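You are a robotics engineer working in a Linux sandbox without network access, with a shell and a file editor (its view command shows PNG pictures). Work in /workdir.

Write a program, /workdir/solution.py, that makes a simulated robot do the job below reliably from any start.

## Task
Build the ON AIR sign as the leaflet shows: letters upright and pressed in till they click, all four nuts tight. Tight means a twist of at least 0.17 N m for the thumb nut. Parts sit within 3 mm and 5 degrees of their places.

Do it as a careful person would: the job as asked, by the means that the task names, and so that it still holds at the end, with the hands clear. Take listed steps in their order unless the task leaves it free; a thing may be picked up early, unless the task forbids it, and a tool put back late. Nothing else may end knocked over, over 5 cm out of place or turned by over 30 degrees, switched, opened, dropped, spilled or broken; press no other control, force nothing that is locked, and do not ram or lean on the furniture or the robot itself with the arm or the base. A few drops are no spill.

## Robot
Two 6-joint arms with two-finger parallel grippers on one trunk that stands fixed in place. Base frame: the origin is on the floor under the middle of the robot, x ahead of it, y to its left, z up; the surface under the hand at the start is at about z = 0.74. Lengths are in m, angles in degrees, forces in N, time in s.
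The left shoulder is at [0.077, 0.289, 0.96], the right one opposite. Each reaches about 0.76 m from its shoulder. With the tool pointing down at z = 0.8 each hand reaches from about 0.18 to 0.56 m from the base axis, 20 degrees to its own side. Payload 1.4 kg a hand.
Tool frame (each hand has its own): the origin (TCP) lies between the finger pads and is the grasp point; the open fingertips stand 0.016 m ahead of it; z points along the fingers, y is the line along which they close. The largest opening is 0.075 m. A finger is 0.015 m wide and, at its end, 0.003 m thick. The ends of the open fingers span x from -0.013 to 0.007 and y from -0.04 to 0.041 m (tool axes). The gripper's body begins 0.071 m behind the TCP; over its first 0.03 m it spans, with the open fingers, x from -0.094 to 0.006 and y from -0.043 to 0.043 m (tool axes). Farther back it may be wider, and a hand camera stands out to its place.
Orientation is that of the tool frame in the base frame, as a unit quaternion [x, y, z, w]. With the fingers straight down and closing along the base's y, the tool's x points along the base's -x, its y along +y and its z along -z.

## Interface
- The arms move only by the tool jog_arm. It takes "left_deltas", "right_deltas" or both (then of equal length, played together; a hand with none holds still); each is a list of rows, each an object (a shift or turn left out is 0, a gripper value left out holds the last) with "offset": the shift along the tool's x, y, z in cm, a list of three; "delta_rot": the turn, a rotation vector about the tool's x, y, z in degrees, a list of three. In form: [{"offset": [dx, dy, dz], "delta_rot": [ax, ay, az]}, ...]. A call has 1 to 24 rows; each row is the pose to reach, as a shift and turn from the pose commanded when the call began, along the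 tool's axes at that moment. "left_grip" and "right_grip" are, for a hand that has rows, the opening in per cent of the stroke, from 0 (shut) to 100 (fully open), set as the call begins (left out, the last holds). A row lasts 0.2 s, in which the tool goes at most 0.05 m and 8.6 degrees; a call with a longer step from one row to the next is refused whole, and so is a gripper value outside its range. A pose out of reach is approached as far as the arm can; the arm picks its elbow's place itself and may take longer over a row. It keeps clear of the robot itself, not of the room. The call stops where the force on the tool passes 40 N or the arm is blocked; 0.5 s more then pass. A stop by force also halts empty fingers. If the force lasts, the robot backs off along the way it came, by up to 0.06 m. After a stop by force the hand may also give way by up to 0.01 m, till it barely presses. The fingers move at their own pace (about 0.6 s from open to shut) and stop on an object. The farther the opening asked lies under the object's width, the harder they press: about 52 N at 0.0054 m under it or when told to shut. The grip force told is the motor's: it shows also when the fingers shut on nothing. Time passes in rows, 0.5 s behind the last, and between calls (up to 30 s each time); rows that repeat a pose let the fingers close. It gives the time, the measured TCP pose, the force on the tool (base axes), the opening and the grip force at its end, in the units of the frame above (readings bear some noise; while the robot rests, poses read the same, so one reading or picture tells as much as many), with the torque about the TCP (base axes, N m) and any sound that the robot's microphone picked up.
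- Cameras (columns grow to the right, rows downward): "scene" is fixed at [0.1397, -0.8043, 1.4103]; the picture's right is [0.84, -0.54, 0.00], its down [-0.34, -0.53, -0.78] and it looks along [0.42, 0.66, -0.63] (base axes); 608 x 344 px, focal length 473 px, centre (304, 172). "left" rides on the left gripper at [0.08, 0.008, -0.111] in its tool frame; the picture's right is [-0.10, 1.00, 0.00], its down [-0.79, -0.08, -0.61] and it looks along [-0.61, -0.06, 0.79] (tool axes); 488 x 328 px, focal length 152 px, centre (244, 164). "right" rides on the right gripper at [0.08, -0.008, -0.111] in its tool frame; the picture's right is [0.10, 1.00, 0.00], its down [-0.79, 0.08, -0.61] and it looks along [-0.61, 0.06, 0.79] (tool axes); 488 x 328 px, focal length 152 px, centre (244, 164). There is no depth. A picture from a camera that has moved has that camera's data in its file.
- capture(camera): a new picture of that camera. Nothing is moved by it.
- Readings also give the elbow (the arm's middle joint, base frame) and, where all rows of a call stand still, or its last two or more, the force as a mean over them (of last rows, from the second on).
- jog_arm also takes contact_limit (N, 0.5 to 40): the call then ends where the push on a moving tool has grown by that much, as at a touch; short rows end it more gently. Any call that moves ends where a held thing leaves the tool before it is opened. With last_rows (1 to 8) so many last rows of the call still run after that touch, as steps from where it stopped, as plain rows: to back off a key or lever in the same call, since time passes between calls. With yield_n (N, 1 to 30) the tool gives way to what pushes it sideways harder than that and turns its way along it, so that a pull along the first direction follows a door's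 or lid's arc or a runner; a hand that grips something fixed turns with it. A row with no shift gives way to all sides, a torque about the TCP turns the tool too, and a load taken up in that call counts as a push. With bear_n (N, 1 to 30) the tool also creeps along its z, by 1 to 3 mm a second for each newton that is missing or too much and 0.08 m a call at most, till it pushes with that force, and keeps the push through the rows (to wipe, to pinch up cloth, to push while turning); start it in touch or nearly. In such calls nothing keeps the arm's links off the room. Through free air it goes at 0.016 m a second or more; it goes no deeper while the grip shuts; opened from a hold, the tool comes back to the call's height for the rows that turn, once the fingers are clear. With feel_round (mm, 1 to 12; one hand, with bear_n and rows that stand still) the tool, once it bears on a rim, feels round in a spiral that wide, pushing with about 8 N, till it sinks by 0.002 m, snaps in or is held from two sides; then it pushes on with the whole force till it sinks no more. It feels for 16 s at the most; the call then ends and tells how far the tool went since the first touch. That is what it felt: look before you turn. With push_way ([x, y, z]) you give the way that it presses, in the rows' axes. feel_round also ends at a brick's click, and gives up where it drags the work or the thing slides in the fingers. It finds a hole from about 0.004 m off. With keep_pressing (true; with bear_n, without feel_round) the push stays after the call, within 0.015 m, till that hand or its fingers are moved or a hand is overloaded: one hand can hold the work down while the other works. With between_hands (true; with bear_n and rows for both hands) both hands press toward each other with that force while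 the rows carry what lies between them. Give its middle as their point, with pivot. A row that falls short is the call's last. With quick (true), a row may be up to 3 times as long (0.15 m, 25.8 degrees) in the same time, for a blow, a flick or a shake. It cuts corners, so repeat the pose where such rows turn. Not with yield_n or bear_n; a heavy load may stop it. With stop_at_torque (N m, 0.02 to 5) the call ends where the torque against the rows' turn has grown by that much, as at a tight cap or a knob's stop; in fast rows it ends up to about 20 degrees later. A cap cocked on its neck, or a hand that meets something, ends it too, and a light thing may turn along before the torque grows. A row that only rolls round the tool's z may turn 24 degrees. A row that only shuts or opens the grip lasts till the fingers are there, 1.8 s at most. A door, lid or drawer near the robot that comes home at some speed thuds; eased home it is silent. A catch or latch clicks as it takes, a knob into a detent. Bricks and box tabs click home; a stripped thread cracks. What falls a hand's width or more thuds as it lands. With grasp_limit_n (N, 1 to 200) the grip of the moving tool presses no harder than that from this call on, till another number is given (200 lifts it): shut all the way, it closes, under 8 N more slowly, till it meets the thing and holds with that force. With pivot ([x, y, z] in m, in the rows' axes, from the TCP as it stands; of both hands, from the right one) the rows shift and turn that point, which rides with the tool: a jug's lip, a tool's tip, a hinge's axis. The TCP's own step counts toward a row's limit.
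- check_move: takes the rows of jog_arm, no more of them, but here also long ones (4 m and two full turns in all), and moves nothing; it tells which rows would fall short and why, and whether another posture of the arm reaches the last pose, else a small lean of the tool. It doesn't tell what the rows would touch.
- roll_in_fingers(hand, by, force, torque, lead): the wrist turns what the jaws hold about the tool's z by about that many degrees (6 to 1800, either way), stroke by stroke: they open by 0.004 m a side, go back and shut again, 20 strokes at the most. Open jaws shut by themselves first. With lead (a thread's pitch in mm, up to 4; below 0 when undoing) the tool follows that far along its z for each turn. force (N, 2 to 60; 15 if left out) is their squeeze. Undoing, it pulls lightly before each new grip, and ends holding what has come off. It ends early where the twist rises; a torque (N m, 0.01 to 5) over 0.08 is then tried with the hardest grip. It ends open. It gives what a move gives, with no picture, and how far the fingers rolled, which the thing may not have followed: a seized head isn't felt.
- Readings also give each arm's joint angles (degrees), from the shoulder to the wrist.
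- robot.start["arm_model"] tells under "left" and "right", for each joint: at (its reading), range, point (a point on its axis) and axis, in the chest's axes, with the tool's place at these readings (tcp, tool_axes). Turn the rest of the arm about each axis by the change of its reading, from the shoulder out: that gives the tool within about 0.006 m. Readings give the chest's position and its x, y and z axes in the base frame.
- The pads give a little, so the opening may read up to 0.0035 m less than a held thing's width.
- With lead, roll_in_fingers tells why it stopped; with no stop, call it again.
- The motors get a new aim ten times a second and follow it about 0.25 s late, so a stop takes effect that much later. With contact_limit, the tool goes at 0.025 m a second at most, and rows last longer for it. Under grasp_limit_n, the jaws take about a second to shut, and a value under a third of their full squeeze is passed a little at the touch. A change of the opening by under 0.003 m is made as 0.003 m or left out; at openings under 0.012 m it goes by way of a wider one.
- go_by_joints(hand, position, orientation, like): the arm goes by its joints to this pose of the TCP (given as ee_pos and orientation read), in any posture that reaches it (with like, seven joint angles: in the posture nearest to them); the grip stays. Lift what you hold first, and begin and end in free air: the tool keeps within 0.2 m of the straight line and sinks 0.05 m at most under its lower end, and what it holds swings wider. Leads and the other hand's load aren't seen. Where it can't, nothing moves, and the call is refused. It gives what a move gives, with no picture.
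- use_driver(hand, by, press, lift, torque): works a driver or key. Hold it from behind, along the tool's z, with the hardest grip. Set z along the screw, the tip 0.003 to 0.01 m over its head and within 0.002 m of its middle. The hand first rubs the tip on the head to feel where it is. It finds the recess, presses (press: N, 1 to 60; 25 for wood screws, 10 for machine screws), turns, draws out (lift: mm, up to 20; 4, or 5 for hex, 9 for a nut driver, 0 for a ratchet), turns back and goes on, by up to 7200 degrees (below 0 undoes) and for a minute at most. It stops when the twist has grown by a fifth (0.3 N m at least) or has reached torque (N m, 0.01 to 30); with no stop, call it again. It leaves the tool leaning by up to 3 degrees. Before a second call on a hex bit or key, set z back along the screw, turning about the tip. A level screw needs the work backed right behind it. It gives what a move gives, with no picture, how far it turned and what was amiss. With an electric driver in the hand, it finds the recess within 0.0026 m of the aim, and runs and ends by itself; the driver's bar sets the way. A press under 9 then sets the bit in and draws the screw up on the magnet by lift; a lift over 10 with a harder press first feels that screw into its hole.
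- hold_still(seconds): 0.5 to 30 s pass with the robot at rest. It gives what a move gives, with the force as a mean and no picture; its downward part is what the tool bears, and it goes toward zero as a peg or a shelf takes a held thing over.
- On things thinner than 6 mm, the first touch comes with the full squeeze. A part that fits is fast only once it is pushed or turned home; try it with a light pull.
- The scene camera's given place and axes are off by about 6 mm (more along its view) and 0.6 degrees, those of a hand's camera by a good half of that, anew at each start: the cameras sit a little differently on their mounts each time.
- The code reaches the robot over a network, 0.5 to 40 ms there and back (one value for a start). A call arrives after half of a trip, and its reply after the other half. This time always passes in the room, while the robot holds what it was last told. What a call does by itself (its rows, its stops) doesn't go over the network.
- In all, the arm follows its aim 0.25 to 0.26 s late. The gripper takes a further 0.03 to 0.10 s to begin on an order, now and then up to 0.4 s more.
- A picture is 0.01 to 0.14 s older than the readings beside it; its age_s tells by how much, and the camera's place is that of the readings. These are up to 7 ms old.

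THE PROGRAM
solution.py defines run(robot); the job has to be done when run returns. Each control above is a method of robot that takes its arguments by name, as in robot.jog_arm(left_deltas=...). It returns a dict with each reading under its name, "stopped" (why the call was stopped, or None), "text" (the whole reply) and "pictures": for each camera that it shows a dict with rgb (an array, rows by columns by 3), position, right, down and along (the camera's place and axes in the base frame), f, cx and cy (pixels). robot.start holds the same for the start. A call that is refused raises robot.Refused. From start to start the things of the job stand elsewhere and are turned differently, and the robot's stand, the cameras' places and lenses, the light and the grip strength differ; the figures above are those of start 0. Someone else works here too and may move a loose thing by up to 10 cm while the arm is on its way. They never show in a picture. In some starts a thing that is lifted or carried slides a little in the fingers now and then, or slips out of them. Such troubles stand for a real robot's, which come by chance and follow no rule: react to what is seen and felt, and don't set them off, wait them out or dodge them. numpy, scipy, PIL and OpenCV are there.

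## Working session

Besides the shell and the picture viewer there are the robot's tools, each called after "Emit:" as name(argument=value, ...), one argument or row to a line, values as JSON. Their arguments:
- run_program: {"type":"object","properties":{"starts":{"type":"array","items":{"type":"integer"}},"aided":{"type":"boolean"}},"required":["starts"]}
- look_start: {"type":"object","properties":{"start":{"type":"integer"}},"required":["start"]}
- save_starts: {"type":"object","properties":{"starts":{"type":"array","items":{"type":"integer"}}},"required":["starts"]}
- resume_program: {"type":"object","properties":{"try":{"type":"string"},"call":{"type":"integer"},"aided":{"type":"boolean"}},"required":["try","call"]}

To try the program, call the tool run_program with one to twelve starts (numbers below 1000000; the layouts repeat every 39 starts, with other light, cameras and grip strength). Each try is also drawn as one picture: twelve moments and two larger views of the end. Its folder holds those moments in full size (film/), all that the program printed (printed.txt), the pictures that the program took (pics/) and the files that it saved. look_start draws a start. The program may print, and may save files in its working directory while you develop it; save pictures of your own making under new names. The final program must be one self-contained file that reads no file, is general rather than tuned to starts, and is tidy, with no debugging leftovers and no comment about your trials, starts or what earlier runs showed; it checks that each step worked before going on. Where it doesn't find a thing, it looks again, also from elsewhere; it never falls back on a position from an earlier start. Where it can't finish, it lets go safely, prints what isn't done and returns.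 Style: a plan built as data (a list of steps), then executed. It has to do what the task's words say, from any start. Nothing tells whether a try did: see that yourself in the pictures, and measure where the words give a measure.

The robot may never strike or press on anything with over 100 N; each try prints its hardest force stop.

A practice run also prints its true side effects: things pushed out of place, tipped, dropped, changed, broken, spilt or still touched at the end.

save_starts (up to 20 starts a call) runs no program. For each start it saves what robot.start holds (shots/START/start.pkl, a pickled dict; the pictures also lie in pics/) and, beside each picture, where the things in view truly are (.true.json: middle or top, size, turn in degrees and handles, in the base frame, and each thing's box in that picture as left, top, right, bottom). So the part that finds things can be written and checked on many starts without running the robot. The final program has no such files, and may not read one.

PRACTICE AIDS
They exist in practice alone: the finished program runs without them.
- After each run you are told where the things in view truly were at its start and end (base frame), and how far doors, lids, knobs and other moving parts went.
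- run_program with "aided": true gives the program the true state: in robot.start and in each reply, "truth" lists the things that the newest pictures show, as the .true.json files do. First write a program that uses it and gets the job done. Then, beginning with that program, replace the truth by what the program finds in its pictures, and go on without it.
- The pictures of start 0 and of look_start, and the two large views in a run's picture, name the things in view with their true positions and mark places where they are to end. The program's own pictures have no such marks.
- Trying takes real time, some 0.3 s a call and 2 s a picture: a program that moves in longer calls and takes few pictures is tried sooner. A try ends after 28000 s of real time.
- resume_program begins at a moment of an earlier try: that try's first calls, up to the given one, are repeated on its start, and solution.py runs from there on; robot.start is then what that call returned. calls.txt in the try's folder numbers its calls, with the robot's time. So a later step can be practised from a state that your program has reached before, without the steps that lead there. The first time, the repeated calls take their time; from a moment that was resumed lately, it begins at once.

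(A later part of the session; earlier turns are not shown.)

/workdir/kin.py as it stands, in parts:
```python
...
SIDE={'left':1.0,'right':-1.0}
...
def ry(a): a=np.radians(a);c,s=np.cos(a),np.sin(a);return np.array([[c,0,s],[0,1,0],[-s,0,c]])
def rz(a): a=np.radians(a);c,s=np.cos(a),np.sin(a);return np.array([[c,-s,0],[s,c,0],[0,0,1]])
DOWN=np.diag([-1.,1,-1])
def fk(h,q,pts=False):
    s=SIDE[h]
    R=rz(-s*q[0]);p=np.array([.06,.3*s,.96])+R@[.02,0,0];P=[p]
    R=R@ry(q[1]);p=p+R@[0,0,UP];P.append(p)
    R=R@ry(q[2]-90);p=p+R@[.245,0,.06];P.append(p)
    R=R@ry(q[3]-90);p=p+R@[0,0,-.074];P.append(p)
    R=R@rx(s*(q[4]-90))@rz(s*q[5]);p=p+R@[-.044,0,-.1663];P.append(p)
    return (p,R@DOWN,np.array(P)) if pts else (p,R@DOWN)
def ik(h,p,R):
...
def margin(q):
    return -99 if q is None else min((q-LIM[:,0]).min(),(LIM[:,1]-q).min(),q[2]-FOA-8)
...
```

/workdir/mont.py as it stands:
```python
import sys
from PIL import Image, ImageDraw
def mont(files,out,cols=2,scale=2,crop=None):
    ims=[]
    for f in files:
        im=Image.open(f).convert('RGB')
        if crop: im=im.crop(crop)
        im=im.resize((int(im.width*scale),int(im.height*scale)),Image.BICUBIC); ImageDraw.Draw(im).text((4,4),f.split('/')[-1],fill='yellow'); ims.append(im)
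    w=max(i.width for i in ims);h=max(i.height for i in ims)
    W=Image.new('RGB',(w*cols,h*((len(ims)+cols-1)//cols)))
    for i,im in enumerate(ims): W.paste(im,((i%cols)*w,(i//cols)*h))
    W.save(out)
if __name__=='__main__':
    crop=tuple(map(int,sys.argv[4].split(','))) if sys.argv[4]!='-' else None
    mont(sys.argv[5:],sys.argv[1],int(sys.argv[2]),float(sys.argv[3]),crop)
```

```bash
cd /workdir; cat > lay.py <<'E'
import json,numpy as np
def layout(s):
    T={}
    for c in ['scene','left','right']:
        for t in json.load(open(f'/workdir/shots/{s}/pics/000_{c}.true.json'))['things']:
            T[(t['name'],tuple(t['centre']))]=t
    by={}
    for (n,c),t in T.items(): by.setdefault(n,[]).append(t)
    return by
if __name__=='__main__':
  B={'L':np.array([.06,.3]),'R':np.array([.06,-.3])}
  def rr(p): return np.linalg.norm(np.array(p[:2])-B['L']),np.linalg.norm(np.array(p[:2])-B['R'])
  f=lambda p:'%2.0f/%2.0f'%tuple(100*x for x in rr(p))
  m=lambda p:'%2.0f%s'%(100*min(rr(p)),'LR'[int(np.argmin(rr(p)))])
  for s in range(39):
    by=layout(s);c=by['sign case'][0];a=np.radians(c['yaw']);u=np.array([np.cos(a),np.sin(a)]);v=np.array([-u[1],u[0]]);C=np.array(c['centre'][:2])
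    print('%2d'%s,'%4.0f'%c['yaw'],'pock',' '.join(f(C+u*x) for x in[-.117,-.067,.017,.067,.117]),'| stud',' '.join(m(C+u*x+v*y) for x in[-.163,.163] for y in[-.038,.038]),'| tile',' '.join(m(by[k+' letter tile'][0]['centre']) for k in['red','orange','yellow','green','blue']),'| slv',' '.join(m(t['centre']) for t in by['spacer sleeve']),'| nut',' '.join(m(t['centre']) for t in by['thumb nut']),'| cov',f(by['clear cover'][0]['centre']))
E
python3 lay.py
```

```text
 0  -88 pock 53/55 56/52 62/49 65/47 69/46 | stud 47L 54L 42R 50R | tile 43L 32L 43L 56L 37L | slv 31R 35R 46R 29R | nut 46R 36R 69R 55R | cov 67/61
 1   91 pock 47/41 43/45 38/51 35/55 33/59 | stud 42R 36R 36L 29L | tile 31L 47L 25L 54L 52L | slv 57R 37R 64R 21R | nut 55R 24R 46R 34R | cov 47/61
 2  -91 pock 41/44 45/40 51/35 55/32 59/31 | stud 35L 41L 26R 33R | tile 41L 21L 40L 29L 23L | slv 33L 23R 24R 34R | nut 31R 41R 56L 25R | cov 57/45
 3  -91 pock 42/54 45/50 50/45 53/42 57/39 | stud 37L 44L 34R 41R | tile 30L 52L 32L 36L 29L | slv 17R 36L 26R 42R | nut 59L 38R 32R 45R | cov 55/55
 4  -90 pock 34/56 36/52 41/45 44/42 48/39 | stud 29L 36L 33R 39R | tile 27L 23L 55L 37L 21L | slv 53R 28R 53R 43R | nut 42R 58R 25R 33R | cov 50/53
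 5  -87 pock 39/44 43/41 50/36 54/33 59/32 | stud 33L 39L 27R 35R | tile 31R 52L 53R 25L 23L | slv 14R 18R 21R 50R | nut 29R 34R 24R 43R | cov 56/47
 6   90 pock 63/41 59/43 53/46 50/49 47/52 | stud 44R 36R 48L 41L | tile 61L 41L 32L 41L 30L | slv 51R 35R 65R 53R | nut 48R 39R 54R 66R | cov 64/68
 7  -90 pock 40/60 42/56 47/50 50/47 53/44 | stud 35L 43L 39R 46R | tile 33L 25L 64L 32L 46L | slv 43R 40R 37R 43R | nut 53R 30R 23R 34R | cov 59/60
 8  -90 pock 43/48 46/45 52/40 56/37 60/36 | stud 37L 44L 31R 38R | tile 50L 28L 36L 59L 38L | slv 46R 35R 53R 31R | nut 23R 30R 21R 32R | cov 54/55
 9  -90 pock 47/47 51/44 57/40 61/38 65/37 | stud 42L 48L 33R 40R | tile 54L 35L 37R 28L 47L | slv 47R 26R 39R 27R | nut 36R 58R 26R 49R | cov 70/54
10  -90 pock 44/58 46/55 51/49 54/47 58/44 | stud 39L 46L 39R 46R | tile 26L 24L 75L 40R 35L | slv 23R 32R 37R 28R | nut 60R 26R 47R 39R | cov 58/59
11 -107 pock 44/46 46/42 51/35 54/31 57/28 | stud 38L 46L 22R 29R | tile 31L 28L 35L 57L 42L | slv 54R 44R 24R 46R | nut 30R 31R 53R 45R | cov 57/52
12   88 pock 57/33 53/35 47/40 43/43 40/47 | stud 35R 28R 41L 35L | tile 29L 43L 54L 24L 36L | slv 40R 25R 19R 39R | nut 26R 21R 18R 34R | cov 60/50
13  -90 pock 54/56 57/53 62/49 66/48 70/47 | stud 49L 55L 42R 50R | tile 34L 71L 44R 38L 47L | slv 51R 38R 34R 36R | nut 34R 50R 70R 37R | cov 71/60
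14  -91 pock 51/52 54/49 59/45 63/43 66/42 | stud 45L 52L 38R 45R | tile 45L 39L 35L 26L 36R | slv 48R 24R 60R 44R | nut 27R 63R 57R 31R | cov 63/61
15  -92 pock 43/52 46/48 51/43 55/40 58/38 | stud 37L 44L 33R 40R | tile 33L 60L 21L 47L 27L | slv 34R 40R 51R 47R | nut 46R 33R 37R 29R | cov 57/58
16  -89 pock 39/56 41/53 46/47 50/44 54/41 | stud 34L 41L 36R 43R | tile 22L 41L 26L 37L 58L | slv 34R 37R 32L 42R | nut 35R 34R 27R 23R | cov 58/57
17  -90 pock 44/67 46/63 49/57 51/54 54/52 | stud 40L 48L 46R 53R | tile 37L 51L 40L 66L 37L | slv 35R 61R 44R 53R | nut 32R 37R 68L 46R | cov 58/67
18  -85 pock 40/50 44/47 50/42 54/40 58/38 | stud 35L 41L 33R 41R | tile 24L 36R 51L 23L 46L | slv 42R 26R 21R 38R | nut 59R 31R 25R 51R | cov 62/54
19  -92 pock 42/62 44/59 48/53 50/49 54/46 | stud 38L 45L 41R 47R | tile 41L 47L 26L 51L 27L | slv 33L 31R 35R 30L | nut 44R 64R 43R 47R | cov 61/61
20  -83 pock 50/54 53/52 59/49 63/47 67/46 | stud 44L 50L 42R 50R | tile 29L 39R 56L 39L 34L | slv 47R 64R 32R 30R | nut 38R 41R 33R 49R | cov 69/65
21  -90 pock 48/66 50/63 53/57 56/55 59/52 | stud 43L 51L 47R 54R | tile 38L 58L 41L 46L 33L | slv 48R 32R 61R 43R | nut 47R 37R 41R 46R | cov 64/69
22  -86 pock 36/56 39/52 44/46 48/43 51/41 | stud 31L 38L 35R 42R | tile 56L 65L 45L 30L 28L | slv 54R 20R 32R 27R | nut 27R 40R 52R 56R | cov 55/54
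23   89 pock 60/41 56/43 51/47 48/50 45/53 | stud 43R 35R 46L 39L | tile 36L 45L 48L 60L 31L | slv 55R 38R 28R 48R | nut 52R 38R 27R 34R | cov 64/60
24   73 pock 41/34 38/39 34/47 32/51 32/56 | stud 32R 28R 35L 28L | tile 26L 52L 54L 34L 14L | slv 38R 25R 34R 24R | nut 39R 50R 47R 48R | cov 51/52
25   92 pock 66/41 62/42 56/45 52/47 49/50 | stud 44R 36R 49L 43L | tile 48L 44L 70R 40L 35L | slv 34R 57R 34R 64R | nut 52R 36R 64L 52R | cov 66/59
26  -90 pock 53/55 56/52 61/48 65/46 68/45 | stud 47L 54L 41R 48R | tile 36L 43L 56L 37L 53L | slv 39R 43R 44R 62R | nut 37R 57R 58R 33R | cov 69/62
27  -90 pock 40/46 43/43 49/37 53/35 58/33 | stud 34L 40L 28R 35R | tile 34L 55L 34L 22L 25L | slv 46R 24R 36R 21R | nut 20R 29R 48R 34R | cov 54/53
28  -94 pock 48/44 51/41 57/36 61/34 65/33 | stud 42L 48L 29R 36R | tile 20L 27R 35L 41L 27L | slv 52R 55R 26R 41R | nut 53R 44R 26R 20R | cov 58/54
29  -90 pock 39/54 42/50 47/45 50/42 54/39 | stud 34L 41L 34R 41R | tile 28L 59L 20L 32L 57L | slv 31R 33R 26R 27R | nut 27R 51R 41R 23R | cov 52/61
30  -87 pock 43/60 46/56 50/51 54/49 57/46 | stud 38L 45L 41R 48R | tile 32L 37R 66L 38L 67L | slv 43R 49R 48R 29R | nut 29R 25R 53R 59R | cov 59/60
31  -87 pock 38/45 41/42 48/37 52/34 56/32 | stud 32L 38L 27R 35R | tile 26L 20L 50L 39L 42L | slv 30R 26R 45R 17R | nut 30R 25R 56R 15R | cov 55/51
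32  -93 pock 42/42 46/38 52/33 56/31 61/29 | stud 36L 42L 24R 32R | tile 46L 55R 26L 32L 34L | slv 23R 34R 51R 15R | nut 14R 28R 32R 26R | cov 66/44
33  -98 pock 47/61 49/58 52/51 54/48 57/45 | stud 43L 50L 40R 46R | tile 46L 58L 31L 56L 48L | slv 58R 60R 32R 51R | nut 27R 50R 45R 36R | cov 63/66
34   81 pock 45/40 43/44 39/51 37/56 36/60 | stud 40R 34R 39L 32L | tile 57L 49L 58L 24L 26L | slv 27R 33R 19R 43R | nut 41R 52R 57R 29R | cov 52/57
35  -91 pock 40/44 43/41 50/35 54/33 58/31 | stud 34L 40L 26R 33R | tile 48L 54L 46L 42L 54L | slv 46R 40R 52R 42R | nut 51R 56R 42R 30R | cov 70/62
36  -98 pock 50/38 53/35 60/30 64/29 68/28 | stud 38R 44R 24R 32R | tile 40L 23L 55L 35L 46L | slv 44R 44R 24R 50R | nut 49R 39R 48R 31R | cov 60/48
37  -88 pock 48/53 51/50 57/46 60/44 64/43 | stud 42L 49L 38R 46R | tile 31L 32L 50L 36R 38L | slv 35R 54R 32R 50R | nut 30R 59R 45R 48R | cov 69/57
38  -90 pock 49/51 52/48 57/44 61/42 65/40 | stud 43L 49L 36R 43R | tile 38L 61L 30L 44L 29R | slv 34R 22R 45R 45R | nut 35R 28R 29R 47R | cov 68/59
```

```bash
cd /workdir; cat > xl.py <<'E'
import numpy as np, pickle, sys
sys.path.insert(0,'/workdir')
from kin import *
np.set_printoptions(precision=2,suppress=True,linewidth=200)
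class X:
    def __init__(s,robot):
        s.r=robot;s.o=robot.start;s.log=[('start',robot.start)];s.truth={}
        s.cmd={h:s.meas(h) for h in SIDE}
    def meas(s,h): return np.array(s.o[h+'_ee_pos']),Ro.from_quat(s.o[h+'_orientation']).as_matrix()
    def err(s,h):
        p,R=s.meas(h);return (p-s.cmd[h][0])*1000,Ro.from_matrix(R@s.cmd[h][1].T).as_rotvec(degrees=True)
    def path(s,h,poses,**kw):
        for k in range(0,len(poses),24):
            p0,R0=s.cmd[h]
            rows=[{'offset':list(R0.T@(p-p0)*100),'delta_rot':list(Ro.from_matrix(R0.T@R).as_rotvec(degrees=True))} for p,R in poses[k:k+24]]
            s.o=s.r.jog_arm(**{h+'_deltas':rows},**kw);s.cmd[h]=poses[k:k+24][-1];s.log.append(('move',h,s.cmd[h],s.o))
            if s.o['stopped'] or 'out of reach' in s.o['text']:
                print('STOP',s.o['stopped'],[l for l in s.o['text'].split('\n') if 'reach' in l]);s.cmd[h]=s.meas(h);break
        return s.o
    def move(s,h,p,R=None,hold=2,grip=None,v=.04,w=8,**kw):
        p0,R0=s.cmd[h];p=np.array(p,float);R=R0 if R is None else R;r=Ro.from_matrix(R0.T@R).as_rotvec()
        n=int(max(1,np.ceil(np.linalg.norm(p-p0)/v),np.ceil(np.degrees(np.linalg.norm(r))/w)))
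        if grip is not None: kw[h+'_grip']=grip
        return s.path(h,[(p0+(p-p0)*t,R0@Ro.from_rotvec(r*t).as_matrix()) for t in np.minimum(1,np.arange(1,n+hold+1)/n)],**kw)
    def jmove(s,h,p,R,hold=2,**kw):
        q0=ik(h,*s.cmd[h]);q1=ik(h,np.array(p),R);assert margin(q1)>0,q1
        n=1
        while True:
            P=[fk(h,q0+(q1-q0)*i/n) for i in range(n+1)]
            if all(np.linalg.norm(a[0]-b[0])<.045 and Ro.from_matrix(a[1].T@b[1]).magnitude()<np.radians(8) for a,b in zip(P,P[1:])):break
            n+=1
        return s.path(h,P[1:]+[P[-1]]*hold,**kw)
    def cap(s,c):
        o=s.r.capture(camera=c);s.log.append(('cap',c,o,s.o));return o
    def save(s): pickle.dump(s.log,open('log.pkl','wb'))
    def thing(s,n): return [t for t in s.r.start['truth'] if t['name']==n]
def pose(h,p,yaw,tilt=0):
    az=np.degrees(np.arctan2(p[1]-.3*SIDE[h],p[0]-.06))
    return rz(az)@ry(-tilt)@rz(-az)@rz(yaw)@DOWN
E
cat > solution.py <<'E'
import sys; sys.path.insert(0,'/workdir')
from xl import *
def run(robot):
    x=X(robot)
    P=np.array([.35,.35,.86]);x.jmove('left',P,DOWN);x.jmove('right',[.35,-.4,.9],DOWN)
    print(robot.check_move(left_deltas=[{'offset':[0,0,1]}])['text'])
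    print(robot.check_move(left_deltas=[{'offset':[-40,0,1]}])['text'])
    for h in SIDE:
        P=np.array([.45,.3*SIDE[h],.84]);x.jmove(h,P,DOWN,hold=0);print(h,'arrive',*x.err(h))
        for i in range(4):
            x.o=robot.hold_still(seconds=.5*2**i);print(' hold',*x.err(h))
        for ax in range(3):
            out=[]
            for d in [1,2,3,4,6,8,10,9,8,7,6,4,2,0]:
                x.move(h,P+np.eye(3)[ax]*d/1000,hold=1);out.append((d,*np.round((x.meas(h)[0]-P)*1000,1).tolist()))
            print(ax,out)
        for amp in [.004,.008,.015]:
          for rep in range(2):
            x.move(h,P+[0,0,.03*(1-2*rep)]);x.move(h,P);e0=x.err(h)
            D=np.array([1,1,1.])
            x.path(h,[(P+D*amp*(-1)**i*(1-i/8),DOWN) for i in range(9)]+[(P,DOWN)]);print('dither',amp,*e0,'->',*x.err(h))
    x.save()
E
```

```text
(no output)
```

Emit:
run_program(
  starts=[0,4],
  aided=true,
)

```text
start 0: the program ran to its end; ended at 161 s after 134 calls; force stops 0; side effects: none; picture: runs/005_start0/film.png
truly, at the start (base frame, m): sign case middle [0.511, -0.101, 0.768], turned -88.0 degrees; spacer sleeve middle [0.364, -0.353, 0.75], turned 102.0 degrees; spacer sleeve middle [0.409, -0.346, 0.75], turned -139.0 degrees; spacer sleeve middle [0.518, -0.337, 0.75], turned -12.0 degrees; spacer sleeve middle [0.35, -0.247, 0.75], turned 31.0 degrees; clear cover middle [0.622, -0.069, 0.802], turned -88.0 degrees; red letter tile middle [0.377, 0.009, 0.749], turned 132.0 degrees; orange letter tile middle [0.377, 0.287, 0.749], turned -61.0 degrees; yellow letter tile middle [0.49, 0.328, 0.749], turned -103.0 degrees; green letter tile middle [0.607, 0.181, 0.749], turned -35.0 degrees; blue letter tile middle [0.397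, 0.144, 0.749], turned 21.0 degrees; thumb nut middle [0.5, -0.423, 0.747], turned 72.0 degrees; thumb nut middle [0.384, -0.153, 0.747], turned 109.0 degrees; thumb nut middle [0.744, -0.182, 0.747], turned 35.0 degrees; thumb nut middle [0.572, -0.496, 0.747], turned -41.0 degrees; cover stand middle [0.622, -0.069, 0.752], turned -88.0 degrees
truly, at the end (base frame, m): sign case middle [0.511, -0.101, 0.768], turned -88.0 degrees; spacer sleeve middle [0.364, -0.353, 0.75], turned 102.0 degrees; spacer sleeve middle [0.409, -0.346, 0.75], turned -139.0 degrees; spacer sleeve middle [0.518, -0.337, 0.75], turned -12.0 degrees; spacer sleeve middle [0.35, -0.247, 0.75], turned 31.0 degrees; clear cover middle [0.622, -0.069, 0.802], turned -88.0 degrees; red letter tile middle [0.377, 0.009, 0.749], turned 132.0 degrees; orange letter tile middle [0.377, 0.287, 0.749], turned -61.0 degrees; yellow letter tile middle [0.49, 0.328, 0.749], turned -103.0 degrees; green letter tile middle [0.607, 0.181, 0.749], turned -35.0 degrees; blue letter tile middle [0.397, 0.144, 0.749], turned 21.0 degrees; thumb nut middle [0.5, -0.423, 0.747], turned 72.0 degrees; thumb nut middle [0.384, -0.153, 0.747], turned 109.0 degrees; thumb nut middle [0.744, -0.182, 0.747], turned 35.0 degrees; thumb nut middle [0.572, -0.496, 0.747], turned -41.0 degrees; cover stand middle [0.622, -0.069, 0.752], turned -88.0 degrees
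7, -4.4)]
2 [(1, -1.6, 1.8, -4.3), (2, -2.3, 1.5, -4.1), (3, -2.2, 1.4, -4.0), (4, -2.4, 1.4, -3.8), (6, -3.6, 1.1, -2.2), (8, -3.2, 1.5, -0.5), (10, -2.6, 1.4, 1.0), (9, -2.4, 1.6, 1.0), (8, -2.2, 1.3, 0.9), (7, -2.2, 1.3, 1.0), (6, -1.9, 1.4, 1.1), (4, -1.7, 1.3, -0.3), (2, -1.0, 1.3, -0.6), (0, -1.2, 1.0, -1.8)]
dither 0.004 [3.  0.8 5.4] [-0.   -0.92 -0.11] -> [-0.4  0.   1.8] [ 0.   -0.23 -0.11]
dither 0.004 [-4.8 -0.4 -9.3] [ 0.    1.49 -0.11] -> [-1.   0.4 -4.5] [0.   0.46 0.  ]
dither 0.008 [ 2.1 -0.1  6. ] [ 0.   -0.92 -0.11] -> [-1.3  0.2 -0.5] [ 0.    0.23 -0.11]
dither 0.008 [-3.3  0.8 -8. ] [ 0.    1.26 -0.11] -> [-2.3  0.6 -3.5] [ 0.    0.69 -0.11]
dither 0.015 [ 3.  -0.5  7. ] [ 0.   -1.03 -0.23] -> [-1.   0.4 -2.3] [ 0.    0.11 -0.11]
dither 0.015 [ -6.9   0.3 -10.3] [ 0.    1.49 -0.11] -> [-1.7  0.4 -3.2] [0.   0.34 0.  ]
right arrive [-4.  -1.6  4. ] [ 0.23 -0.23  0.11]
 hold [-3.9 -1.4  4.1] [ 0.23 -0.23  0.23]
 hold [-3.8 -1.4  4.1] [ 0.23 -0.23  0.23]
 hold [-3.8 -1.4  4. ] [ 0.23 -0.23  0.23]
 hold [-3.6 -1.4  4. ] [ 0.23 -0.23  0.23]
0 [(1, -1.6, -1.3, 3.6), (2, 0.3, -1.2, 3.6), (3, 1.6, -0.9, 3.0), (4, 2.6, -0.7, 3.6), (6, 5.0, -1.1, 3.6), (8, 7.3, -0.8, 3.0), (10, 9.9, -0.6, 3.5), (9, 10.0, -0.7, 3.5), (8, 9.5, -0.5, 3.2), (7, 8.8, -0.4, 2.9), (6, 6.5, -0.6, 1.4), (4, 2.5, -0.6, -2.0), (2, -0.4, -0.6, -4.9), (0, -2.2, -0.5, -4.1)]
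1 [(1, -2.3, 0.1, -4.2), (2, -2.3, 1.0, -4.2), (3, -2.3, 1.7, -4.1), (4, -2.3, 2.8, -4.1), (6, -2.3, 5.1, -4.1), (8, -2.3, 6.5, -4.3), (10, -2.4, 8.8, -4.1), (9, -2.4, 8.3, -4.1), (8, -2.4, 7.8, -4.0), (7, -2.2, 7.3, -4.1), (6, -2.2, 7.0, -4.0), (4, -2.3, 6.3, -4.0), (2, -2.3, 4.2, -3.8), (0, -2.4, 2.2, -4.1)]
2 [(1, -2.3, 1.8, -3.7), (2, -2.5, 1.9, -3.6), (3, -2.6, 1.8, -3.2), (4, -2.6, 1.8, -3.3), (6, -3.5, 1.6, -2.1), (8, -3.0, 1.4, 1.0), (10, -3.6, 1.3, 2.9), (9, -3.4, 1.1, 2.8), (8, -3.2, 1.0, 2.8), (7, -2.7, 1.2, 2.6), (6, -2.5, 1.2, 2.5), (4, -1.3, 1.0, 2.2), (2, -0.6, 1.2, 1.6), (0, -0.1, 0.9, 0.1)]
dither 0.004 [2.  1.3 5.4] [ 0.23 -0.8  -0.  ] -> [-0.4  0.5  0.9] [0.23 0.   0.  ]
dither 0.004 [-6.6 -0.1 -8.8] [0.23 1.49 0.  ] -> [-1.8  0.3 -3.7] [0.23 0.57 0.11]
dither 0.008 [2.9 0.1 6.1] [ 0.23 -0.92  0.11] -> [-2.   0.2 -3.4] [0.23 0.57 0.  ]
dither 0.008 [ -5.5   0.2 -10.3] [0.23 1.6  0.  ] -> [-1.9  1.1 -2.7] [0.23 0.46 0.  ]
dither 0.015 [1.6 0.3 5.9] [ 0.23 -0.69  0.  ] -> [-1.2  1.3 -1.9] [0.23 0.23 0.  ]
dither 0.015 [-6.4  1.  -9.6] [0.23 1.6  0.  ] -> [-0.6  1.5 -0.1] [0.23 0.23 0.  ]

start 4: the program ran to its end; ended at 157 s after 134 calls; force stops 0; side effects: none; picture: runs/005_start4/film.png
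truly, at the start (base frame, m): sign case middle [0.37, 0.048, 0.768], turned -90.0 degrees; spacer sleeve middle [0.57, -0.164, 0.75], turned -127.0 degrees; spacer sleeve middle [0.24, -0.082, 0.75], turned -135.0 degrees; spacer sleeve middle [0.554, -0.11, 0.75], turned 138.0 degrees; spacer sleeve middle [0.489, -0.334, 0.75], turned -36.0 degrees; clear cover middle [0.481, 0.023, 0.802], turned -88.0 degrees; red letter tile middle [0.284, 0.444, 0.749], turned 63.0 degrees; orange letter tile middle [0.226, 0.134, 0.749], turned -59.0 degrees; yellow letter tile middle [0.584, 0.132, 0.749], turned 50.0 degrees; green letter tile middle [0.401, 0.443, 0.749], turned -87.0 degrees; blue letter tile middle [0.274, 0.284, 0.749], turned 135.0 degrees; thumb nut middle [0.466, -0.208, 0.747], turned -131.0 degrees; thumb nut middle [0.609, -0.118, 0.747], turned -109.0 degrees; thumb nut middle [0.302, -0.238, 0.747], turned 102.0 degrees; thumb nut middle [0.388, -0.248, 0.747], turned 20.0 degrees; cover stand middle [0.481, 0.023, 0.752], turned -88.0 degrees
truly, at the end (base frame, m): sign case middle [0.37, 0.048, 0.768], turned -90.0 degrees; spacer sleeve middle [0.57, -0.164, 0.75], turned -127.0 degrees; spacer sleeve middle [0.24, -0.082, 0.75], turned -135.0 degrees; spacer sleeve middle [0.554, -0.11, 0.75], turned 138.0 degrees; spacer sleeve middle [0.489, -0.334, 0.75], turned -36.0 degrees; clear cover middle [0.481, 0.023, 0.802], turned -88.0 degrees; red letter tile middle [0.284, 0.444, 0.749], turned 63.0 degrees; orange letter tile middle [0.226, 0.134, 0.749], turned -59.0 degrees; yellow letter tile middle [0.584, 0.132, 0.749], turned 50.0 degrees; green letter tile middle [0.401, 0.443, 0.749], turned -87.0 degrees; blue letter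 tile middle [0.274, 0.284, 0.749], turned 135.0 degrees; thumb nut middle [0.466, -0.208, 0.747], turned -131.0 degrees; thumb nut middle [0.609, -0.118, 0.747], turned -109.0 degrees; thumb nut middle [0.302, -0.238, 0.747], turned 102.0 degrees; thumb nut middle [0.388, -0.248, 0.747], turned 20.0 degrees; cover stand middle [0.481, 0.023, 0.752], turned -88.0 degrees
, -1.1, 0.8, -4.2)]
2 [(1, -1.2, 0.5, -4.1), (2, -1.3, 0.4, -3.9), (3, -2.3, 0.2, -3.2), (4, -2.3, 0.2, -3.2), (6, -2.9, 0.2, -1.1), (8, -3.8, 0.2, 0.2), (10, -3.4, 0.1, 2.2), (9, -3.2, 0.0, 2.2), (8, -3.1, 0.0, 2.1), (7, -2.4, 0.3, 2.1), (6, -1.9, 0.5, 1.7), (4, -0.4, -0.1, 1.5), (2, -0.7, -0.1, 0.3), (0, 0.5, -0.1, -0.1)]
dither 0.004 [3.1 0.  6.6] [-0.23 -1.15 -0.11] -> [ 0.5 -0.5  1.4] [-0.23 -0.34  0.  ]
dither 0.004 [-5.4 -0.5 -9.3] [-0.23  1.15  0.  ] -> [-1.6 -0.6 -3.9] [-0.23  0.46 -0.11]
dither 0.008 [ 3.  -0.3  7. ] [-0.23 -1.15 -0.11] -> [-0.1 -0.7 -1.8] [-0.23  0.   -0.11]
dither 0.008 [-4.9 -0.4 -9.3] [-0.23  1.49 -0.11] -> [-0.8 -1.4 -2.3] [-0.23  0.23 -0.11]
dither 0.015 [ 3.2 -1.   5.7] [-0.23 -1.03 -0.11] -> [ 0.  -1.  -0.3] [-0.23 -0.23 -0.11]
dither 0.015 [-6.  -1.6 -9.2] [-0.23  1.49 -0.11] -> [-0.4 -1.3 -1.8] [-0.23  0.11 -0.11]
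right arrive [-1.4 -0.1  3.6] [-0.   -0.23  0.23]
 hold [-1.3  0.4  3.6] [ 0.11 -0.34  0.23]
 hold [-1.2  0.4  3.6] [ 0.11 -0.34  0.23]
 hold [-1.1  0.4  3.6] [ 0.11 -0.34  0.23]
 hold [-0.9  0.4  3.6] [ 0.11 -0.34  0.23]
0 [(1, 0.1, 0.4, 3.2), (2, 1.2, 0.6, 2.6), (3, 3.0, 0.0, 2.8), (4, 4.1, 0.0, 2.1), (6, 5.6, 0.3, 2.5), (8, 7.8, 0.2, 2.7), (10, 9.6, 0.8, 2.3), (9, 9.5, 0.0, 2.3), (8, 9.7, 0.2, 2.4), (7, 8.8, 0.2, 1.5), (6, 6.5, 0.1, -0.1), (4, 2.3, 0.1, -3.8), (2, 0.8, 0.0, -4.2), (0, -1.3, 0.1, -4.7)]
1 [(1, -1.5, 0.9, -5.2), (2, -1.6, 1.4, -5.1), (3, -1.6, 1.7, -4.8), (4, -1.7, 2.8, -4.9), (6, -1.5, 5.4, -4.6), (8, -1.6, 6.6, -4.7), (10, -1.4, 9.0, -4.8), (9, -1.4, 8.7, -4.8), (8, -1.1, 8.2, -4.8), (7, -1.2, 7.5, -4.6), (6, -1.3, 7.1, -4.5), (4, -1.3, 6.3, -4.4), (2, -1.2, 3.9, -4.5), (0, -1.1, 1.4, -4.6)]
2 [(1, -1.2, 1.5, -4.5), (2, -1.5, 1.5, -4.1), (3, -2.0, 1.6, -4.0), (4, -2.2, 1.3, -3.9), (6, -3.3, 1.3, -1.5), (8, -3.6, 1.2, 0.2), (10, -2.8, 1.1, 2.9), (9, -2.6, 1.1, 2.8), (8, -2.4, 1.1, 2.8), (7, -2.1, 1.3, 2.8), (6, -1.6, 1.2, 2.6), (4, -0.4, 1.0, 2.0), (2, -0.7, 1.1, 0.4), (0, -0.7, 0.9, -0.9)]
dither 0.004 [2.7 0.5 7.1] [ 0.   -1.15 -0.11] -> [ 0.1 -0.3  2.3] [ 0.   -0.34  0.  ]
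dither 0.004 [-5.7  0.4 -8.9] [0.   1.6  0.11] -> [-2.5  0.4 -3.9] [0.   0.8  0.11]
dither 0.008 [3.1 0.  7. ] [ 0.   -1.15  0.11] -> [-0.5 -0.3 -0.9] [0.   0.23 0.11]
dither 0.008 [-6.1  0.1 -9.6] [0.   1.72 0.11] -> [-1.3  0.2 -2.2] [0.   0.34 0.11]
dither 0.015 [ 2.1 -0.1  5.9] [ 0.  -0.8  0. ] -> [ 0.  -0.1  0.7] [ 0.   -0.23  0.  ]
dither 0.015 [-4.4  0.1 -7.4] [0.   1.26 0.  ] -> [-1.2  0.6 -1.2] [0.   0.23 0.  ]
```

```bash
cd /workdir; head -60 runs/005_start0/printed.txt | cut -c1-300 | head -12; cat > a1.py <<'E'
from xl import *
L=pickle.load(open('runs/005_start0/log.pkl','rb'))
prev={}
n=0
for e in L[1:]:
    h=e[1];qc=ik(h,*e[2]);o=e[3];qm=ik(h,np.array(o[h+'_ee_pos']),Ro.from_quat(o[h+'_orientation']).as_matrix());qm=np.delete(o[h+'_joint angles'],2)
    if h=='left' and h in prev: print('dcmd',qc-prev[h][0],'dmeas',qm-prev[h][1],'err',qm-qc,np.array(o[h+'_wrist_force']))
    prev[h]=(qc,qm)
E
python3 a1.py | awk 'NR<16|| (NR>29 && NR<52)'
```

```text
every row is in reach
left hand would fall short: row 1 (row 1: joint 4 at its end (1 is at the shoulder); short by 0.219 m and 0.0 degrees; no clear posture reaches the last pose from here)
left arrive [0.9 0.7 0.8] [-0.   -0.57 -0.23]
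 hold [1.2 0.5 0.9] [-0.   -0.57 -0.23]
 hold [1.3 0.5 0.9] [-0.   -0.69 -0.23]
 hold [1.4 0.5 0.9] [-0.   -0.69 -0.23]
 hold [1.5 0.6 0.8] [-0.   -0.69 -0.23]
0 [(1, 1.3, 0.6, 1.7), (2, 1.3, 0.6, 1.7), (3, 2.5, 0.7, 2.2), (4, 3.7, 0.9, 1.8), (6, 5.8, 0.7, 1.7), (8, 8.1, 0.7, 2.4), (10, 10.2, 0.4, 3.0), (9, 10.3, 0.3, 2.9), (8, 10.0, 0.5, 2.6), (7, 8.3, 0.1, 1.6), (6, 5.6, 0.4, -0.8), (4, 3.9, 0.5, -2.1), (2, 1.0, 0.8, -4.9), (0, -1.4, 0.4, -5.0)]
1 [(1, -1.4, 0.9, -4.7), (2, -1.2, 1.2, -5.1), (3, -1.6, 2.3, -5.0), (4, -1.3, 2.7, -4.7), (6, -1.6, 3.7, -4.6), (8, -1.9, 6.1, -4.5), (10, -1.9, 8.1, -4.3), (9, -1.9, 7.6, -4.1), (8, -1.6, 7.6, -4.4), (7, -1.5, 7.4, -4.6), (6, -1.5, 6.9, -4.4), (4, -1.6, 5.5, -4.6), (2, -1.6, 3.9, -4.5), (0, -1.6, 
2 [(1, -1.6, 1.8, -4.3), (2, -2.3, 1.5, -4.1), (3, -2.2, 1.4, -4.0), (4, -2.4, 1.4, -3.8), (6, -3.6, 1.1, -2.2), (8, -3.2, 1.5, -0.5), (10, -2.6, 1.4, 1.0), (9, -2.4, 1.6, 1.0), (8, -2.2, 1.3, 0.9), (7, -2.2, 1.3, 1.0), (6, -1.9, 1.4, 1.1), (4, -1.7, 1.3, -0.3), (2, -1.0, 1.3, -0.6), (0, -1.2, 1.0, 
dither 0.004 [3.  0.8 5.4] [-0.   -0.92 -0.11] -> [-0.4  0.   1.8] [ 0.   -0.23 -0.11]
dither 0.004 [-4.8 -0.4 -9.3] [ 0.    1.49 -0.11] -> [-1.   0.4 -4.5] [0.   0.46 0.  ]
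dcmd [  8.51  21.4  -28.71   7.31   0.     8.51] dmeas [  8.2  21.  -27.7   6.6  -0.1   8. ] err [-0.1  -0.48  0.48 -0.6   0.   -0.3 ] [-3.2  0.6 -1.2]
dcmd [ 0.    0.23 -0.39  0.16  0.    0.  ] dmeas [ 0.   0.1 -0.3  0.2  0.   0. ] err [-0.1  -0.6   0.57 -0.56  0.   -0.3 ] [-2.3 -0.2 -0.3]
dcmd [ 0.    0.23 -0.39  0.16  0.    0.  ] dmeas [0. 0. 0. 0. 0. 0.] err [-0.1  -0.83  0.96 -0.73  0.   -0.3 ] [-1.6  0.4 -0.6]
dcmd [ 0.    0.23 -0.39  0.17  0.    0.  ] dmeas [ 0.   0.2 -0.6  0.4  0.   0. ] err [-0.1  -0.85  0.75 -0.5   0.   -0.3 ] [-1.5 -0.6  1.1]
dcmd [ 0.    0.23 -0.4   0.17  0.    0.  ] dmeas [ 0.   0.3 -0.4  0.1  0.   0. ] err [-0.1  -0.78  0.74 -0.56  0.   -0.3 ] [-1.7  0.7  1.1]
dcmd [ 0.    0.46 -0.8   0.34  0.    0.  ] dmeas [ 0.   0.6 -1.   0.4  0.   0. ] err [-0.1  -0.64  0.54 -0.5   0.   -0.3 ] [-1.7  0.2 -0.2]
dcmd [ 0.    0.46 -0.81  0.34  0.    0.  ] dmeas [ 0.   0.4 -0.7  0.4  0.   0. ] err [-0.1  -0.7   0.65 -0.45  0.   -0.3 ] [-2.2 -0.5 -0.1]
dcmd [ 0.    0.47 -0.82  0.35  0.    0.  ] dmeas [ 0.1  0.4 -0.9  0.5  0.   0. ] err [ 0.   -0.77  0.56 -0.29  0.   -0.3 ] [-3.1  0.2 -0.1]
dcmd [ 0.   -0.23  0.41 -0.18  0.    0.  ] dmeas [ 0.   0.   0.  -0.1  0.   0. ] err [ 0.   -0.53  0.15 -0.22  0.   -0.3 ] [-1.2 -0.8 -0.1]
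dcmd [ 0.   -0.23  0.41 -0.17  0.    0.  ] dmeas [-0.1  0.   0.1  0.   0.   0. ] err [-0.1  -0.3  -0.15 -0.05  0.   -0.3 ] [-0.1  0.4  0. ]
dcmd [ 0.   -0.23  0.4  -0.17  0.    0.  ] dmeas [0.1 0.  0.3 0.  0.  0.1] err [ 0.   -0.07 -0.26  0.13  0.   -0.2 ] [0.5 0.4 1.1]
dcmd [ 0.   -0.23  0.4  -0.17  0.    0.  ] dmeas [-0.1  0.   0.6 -0.2  0.   0. ] err [-0.1   0.16 -0.06  0.1   0.   -0.2 ] [0.4 0.5 0.1]
dcmd [ 0.   -0.46  0.8  -0.34  0.    0.  ] dmeas [ 0.   0.   0.4 -0.2  0.   0. ] err [-0.1   0.62 -0.46  0.24  0.   -0.2 ] [ 0.7  0.2 -0.5]
dcmd [ 0.   -0.45  0.79 -0.33  0.    0.  ] dmeas [ 0.   0.   0.8 -0.3  0.  -0.1] err [-0.1   1.07 -0.44  0.27  0.   -0.3 ] [ 2.3 -0.9 -0.1]
dcmd [ 0.   -0.45  0.78 -0.33  0.    0.  ] dmeas [ 0.  -0.6  0.9 -0.4  0.   0.1] err [-0.1   0.92 -0.32  0.2   0.   -0.2 ] [2.5 0.4 0.3]
dcmd [ 0.   -0.07 -0.11  0.19  0.    0.  ] dmeas [0. 0. 0. 0. 0. 0.] err [-0.2   0.8   0.09 -0.09  0.   -0.4 ] [ 0.5  0.2 -1. ]
dcmd [ 0.   -0.07 -0.11  0.19  0.    0.  ] dmeas [0.  0.  0.  0.1 0.  0. ] err [-0.2   0.87  0.2  -0.17  0.   -0.4 ] [ 0.2 -0.1 -0.3]
dcmd [ 0.   -0.07 -0.12  0.19  0.    0.  ] dmeas [0. 0. 0. 0. 0. 0.] err [-0.2   0.94  0.32 -0.36  0.   -0.4 ] [-0.9 -0.8 -0.3]
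dcmd [ 0.   -0.07 -0.12  0.19  0.    0.  ] dmeas [0.  0.  0.  0.1 0.  0. ] err [-0.2   1.01  0.44 -0.45  0.   -0.4 ] [-0.9  0.8 -0.7]
dcmd [ 0.   -0.14 -0.24  0.38  0.    0.  ] dmeas [ 0.  -0.2  0.   0.4  0.   0. ] err [-0.2   0.95  0.67 -0.42  0.   -0.4 ] [0.3 0.  0.3]
dcmd [ 0.   -0.14 -0.24  0.38  0.    0.  ] dmeas [ 0.  -0.1 -0.4  0.4  0.   0. ] err [-0.2   0.99  0.51 -0.4   0.   -0.4 ] [ 0.1  0.  -0.3]
dcmd [ 0.   -0.13 -0.24  0.38  0.    0.  ] dmeas [ 0.   0.  -0.4  0.4  0.   0. ] err [-0.2   1.12  0.36 -0.38  0.   -0.4 ] [-0.1  0.2 -0.2]
dcmd [ 0.    0.07  0.12 -0.19  0.    0.  ] dmeas [ 0.   0.   0.  -0.1  0.   0. ] err [-0.2   1.05  0.23 -0.29  0.   -0.4 ] [ 0.1 -0.3 -0.8]
dcmd [ 0.    0.07  0.12 -0.19  0.    0.  ] dmeas [0.  0.  0.  0.  0.  0.1] err [-0.2   0.99  0.11 -0.1   0.   -0.3 ] [ 0.9  0.7 -0.7]
dcmd [ 0.    0.07  0.12 -0.19  0.    0.  ] dmeas [0. 0. 0. 0. 0. 0.] err [-0.2   0.92 -0.01  0.09  0.   -0.3 ] [ 0.5 -0.3 -0.2]
dcmd [ 0.    0.07  0.12 -0.19  0.    0.  ] dmeas [ 0.  -0.1  0.1 -0.2  0.   0. ] err [-0.2   0.75 -0.03  0.08  0.   -0.3 ] [ 1.9 -0.2 -0.3]
dcmd [ 0.    0.14  0.24 -0.38  0.    0.  ] dmeas [ 0.   0.   0.3 -0.4  0.   0. ] err [-0.2   0.61  0.04  0.05  0.   -0.3 ] [ 1.6 -0.2  0.6]
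dcmd [ 0.    0.14  0.23 -0.37  0.    0.  ] dmeas [ 0.   0.1  0.  -0.2  0.   0. ] err [-0.2   0.57 -0.2   0.23  0.   -0.3 ] [1.6 0.3 0.2]
dcmd [ 0.    0.14  0.23 -0.37  0.    0.  ] dmeas [ 0.   0.   0.3 -0.3  0.   0. ] err [-0.2   0.42 -0.12  0.3   0.   -0.3 ] [ 0.9 -0.4 -0.1]
dcmd [ 0.   -1.88 -3.86  5.74  0.    0.  ] dmeas [ 0.1 -1.3 -3.1  4.8  0.   0.1] err [-0.1   1.01  0.64 -0.64  0.   -0.2 ] [ 0.1  0.5 -1. ]
dcmd [ 0.    1.88  3.86 -5.74  0.    0.  ] dmeas [ 0.   0.2  2.8 -5.   0.   0. ] err [-0.1  -0.68 -0.42  0.1   0.   -0.2 ] [-0.7 -0.5  0.5]
dcmd [ 0. -0.  0. -0.  0.  0.] dmeas [ 0.1  0.3  0.6 -0.1  0.   0.1] err [ 0.   -0.38  0.18 -0.    0.   -0.1 ] [-0.3 -0.2 -0.1]
dcmd [ 0.    2.48  2.93 -5.41  0.    0.  ] dmeas [ 0.1  2.2  2.3 -5.1  0.   0. ] err [ 0.1  -0.66 -0.45  0.31  0.   -0.1 ] [ 0.6  0.5 -0.2]
dcmd [ 0.   -2.48 -2.93  5.41  0.    0.  ] dmeas [ 0.  -0.7 -1.9  4.9  0.   0. ] err [ 0.1   1.12  0.58 -0.2   0.   -0.1 ] [ 0.4 -0.8 -0.5]
dcmd [0. 0. 0. 0. 0. 0.] dmeas [-0.2 -0.5 -0.5  0.1  0.   0. ] err [-0.1   0.62  0.08 -0.1   0.   -0.1 ] [ 1.8 -0.8  0.2]
dcmd [ 0.   -1.88 -3.86  5.74  0.    0.  ] dmeas [ 0.1 -1.6 -3.5  5.6  0.   0. ] err [ 0.    0.91  0.44 -0.24  0.   -0.1 ] [-0.5  0.1 -1.5]
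dcmd [ 0.    1.88  3.86 -5.74  0.    0.  ] dmeas [ 0.   0.1  3.4 -5.5  0.   0. ] err [ 0.   -0.88 -0.02 -0.    0.   -0.1 ] [ 0.7 -0.7  0.9]
```

```bash
cd /workdir; cat > solution.py <<'E'
import sys; sys.path.insert(0,'/workdir')
from xl import *
def run(robot):
    x=X(robot);rng=np.random.default_rng(1)
    C=np.array(x.thing('sign case')[0]['centre'])
    for h in SIDE: x.jmove(h,[.2,.55*SIDE[h],.95],rz(50*SIDE[h])@DOWN)
    x.cap('scene')
    for h in SIDE:
        n=0
        x.jmove(h,[.3,.2*SIDE[h],.95],DOWN)
        while n<22:
            p=C+[rng.uniform(-.1,.12),rng.uniform(-.15,.15),0];p[2]=rng.uniform(.90,.96)
            R=pose(h,p,rng.uniform(-140,140),rng.choice([0,0,0,10,20,30]))
            q=ik(h,p,R)
            if margin(q)<4: continue
            cam=p+R@[.08,0,-.111];d=R.T@(C-cam);d/=np.linalg.norm(d)
            if np.degrees(np.arctan2(-d[0],d[2]))>22 or np.degrees(np.arctan2(-d[0],d[2]))<0 or abs(d[1])>.45: continue
            x.jmove(h,p,R);x.cap(h);n+=1
        x.jmove(h,[.2,.55*SIDE[h],.95],rz(50*SIDE[h])@DOWN)
    x.save()
E
```

```text
(no output)
```

Emit:
run_program(
  starts=[4,29],
  aided=true,
)

```text
start 4: the program ran to its end; ended at 144 s after 97 calls; force stops 0; side effects: none; picture: runs/006_start4/film.png
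truly, at the start (base frame, m): sign case middle [0.37, 0.048, 0.768], turned -90.0 degrees; spacer sleeve middle [0.57, -0.164, 0.75], turned -127.0 degrees; spacer sleeve middle [0.24, -0.082, 0.75], turned -135.0 degrees; spacer sleeve middle [0.554, -0.11, 0.75], turned 138.0 degrees; spacer sleeve middle [0.489, -0.334, 0.75], turned -36.0 degrees; clear cover middle [0.481, 0.023, 0.802], turned -88.0 degrees; red letter tile middle [0.284, 0.444, 0.749], turned 63.0 degrees; orange letter tile middle [0.226, 0.134, 0.749], turned -59.0 degrees; yellow letter tile middle [0.584, 0.132, 0.749], turned 50.0 degrees; green letter tile middle [0.401, 0.443, 0.749], turned -87.0 degrees; blue letter tile middle [0.274, 0.284, 0.749], turned 135.0 degrees; thumb nut middle [0.466, -0.208, 0.747], turned -131.0 degrees; thumb nut middle [0.609, -0.118, 0.747], turned -109.0 degrees; thumb nut middle [0.302, -0.238, 0.747], turned 102.0 degrees; thumb nut middle [0.388, -0.248, 0.747], turned 20.0 degrees; cover stand middle [0.481, 0.023, 0.752], turned -88.0 degrees
truly, at the end (base frame, m): sign case middle [0.37, 0.048, 0.768], turned -90.0 degrees; spacer sleeve middle [0.57, -0.164, 0.75], turned -127.0 degrees; spacer sleeve middle [0.24, -0.082, 0.75], turned -135.0 degrees; spacer sleeve middle [0.554, -0.11, 0.75], turned 138.0 degrees; spacer sleeve middle [0.489, -0.334, 0.75], turned -36.0 degrees; clear cover middle [0.481, 0.023, 0.802], turned -88.0 degrees; red letter tile middle [0.284, 0.444, 0.749], turned 63.0 degrees; orange letter tile middle [0.226, 0.134, 0.749], turned -59.0 degrees; yellow letter tile middle [0.584, 0.132, 0.749], turned 50.0 degrees; green letter tile middle [0.401, 0.443, 0.749], turned -87.0 degrees; blue letter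 tile middle [0.274, 0.284, 0.749], turned 135.0 degrees; thumb nut middle [0.466, -0.208, 0.747], turned -131.0 degrees; thumb nut middle [0.609, -0.118, 0.747], turned -109.0 degrees; thumb nut middle [0.302, -0.238, 0.747], turned 102.0 degrees; thumb nut middle [0.388, -0.248, 0.747], turned 20.0 degrees

start 29: the program ran to its end; ended at 158 s after 100 calls; force stops 0; side effects: none; picture: runs/006_start29/film.png
truly, at the start (base frame, m): sign case middle [0.405, 0.0, 0.768], turned -90.0 degrees; spacer sleeve middle [0.27, -0.078, 0.75], turned -158.0 degrees; spacer sleeve middle [0.379, -0.232, 0.75], turned -77.0 degrees; spacer sleeve middle [0.261, -0.129, 0.75], turned 103.0 degrees; spacer sleeve middle [0.319, -0.218, 0.75], turned 20.0 degrees; clear cover middle [0.535, 0.083, 0.802], turned -91.0 degrees; red letter tile middle [0.299, 0.155, 0.749], turned 35.0 degrees; orange letter tile middle [0.616, 0.109, 0.749], turned -133.0 degrees; yellow letter tile middle [0.254, 0.353, 0.749], turned -103.0 degrees; green letter tile middle [0.254, 0.048, 0.749], turned -76.0 degrees; blue letter tile middle [0.63, 0.313, 0.749], turned 19.0 degrees; thumb nut middle [0.334, -0.287, 0.747], turned 36.0 degrees; thumb nut middle [0.57, -0.229, 0.747], turned 17.0 degrees; thumb nut middle [0.456, -0.393, 0.747], turned -129.0 degrees; thumb nut middle [0.256, -0.187, 0.747], turned 133.0 degrees; cover stand middle [0.535, 0.083, 0.752], turned -91.0 degrees
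truly, at the end (base frame, m): sign case middle [0.405, 0.0, 0.768], turned -90.0 degrees; spacer sleeve middle [0.27, -0.078, 0.75], turned -158.0 degrees; spacer sleeve middle [0.379, -0.232, 0.75], turned -77.0 degrees; spacer sleeve middle [0.261, -0.129, 0.75], turned 103.0 degrees; clear cover middle [0.535, 0.083, 0.802], turned -91.0 degrees; red letter tile middle [0.299, 0.155, 0.749], turned 35.0 degrees; orange letter tile middle [0.616, 0.109, 0.749], turned -133.0 degrees; yellow letter tile middle [0.254, 0.353, 0.749], turned -103.0 degrees; green letter tile middle [0.254, 0.048, 0.749], turned -76.0 degrees; blue letter tile middle [0.63, 0.313, 0.749], turned 19.0 degrees; thumb nut middle [0.334, -0.287, 0.747], turned 36.0 degrees; thumb nut middle [0.57, -0.229, 0.747], turned 17.0 degrees; thumb nut middle [0.456, -0.393, 0.747], turned -129.0 degrees; thumb nut middle [0.256, -0.187, 0.747], turned 133.0 degrees
```

```bash
cd /workdir; ls runs/006_start4/pics/*left.png | sed -n '2,13p' | xargs python3 mont.py v/a.png 3 1.25 -
```

```text
(no output)
```

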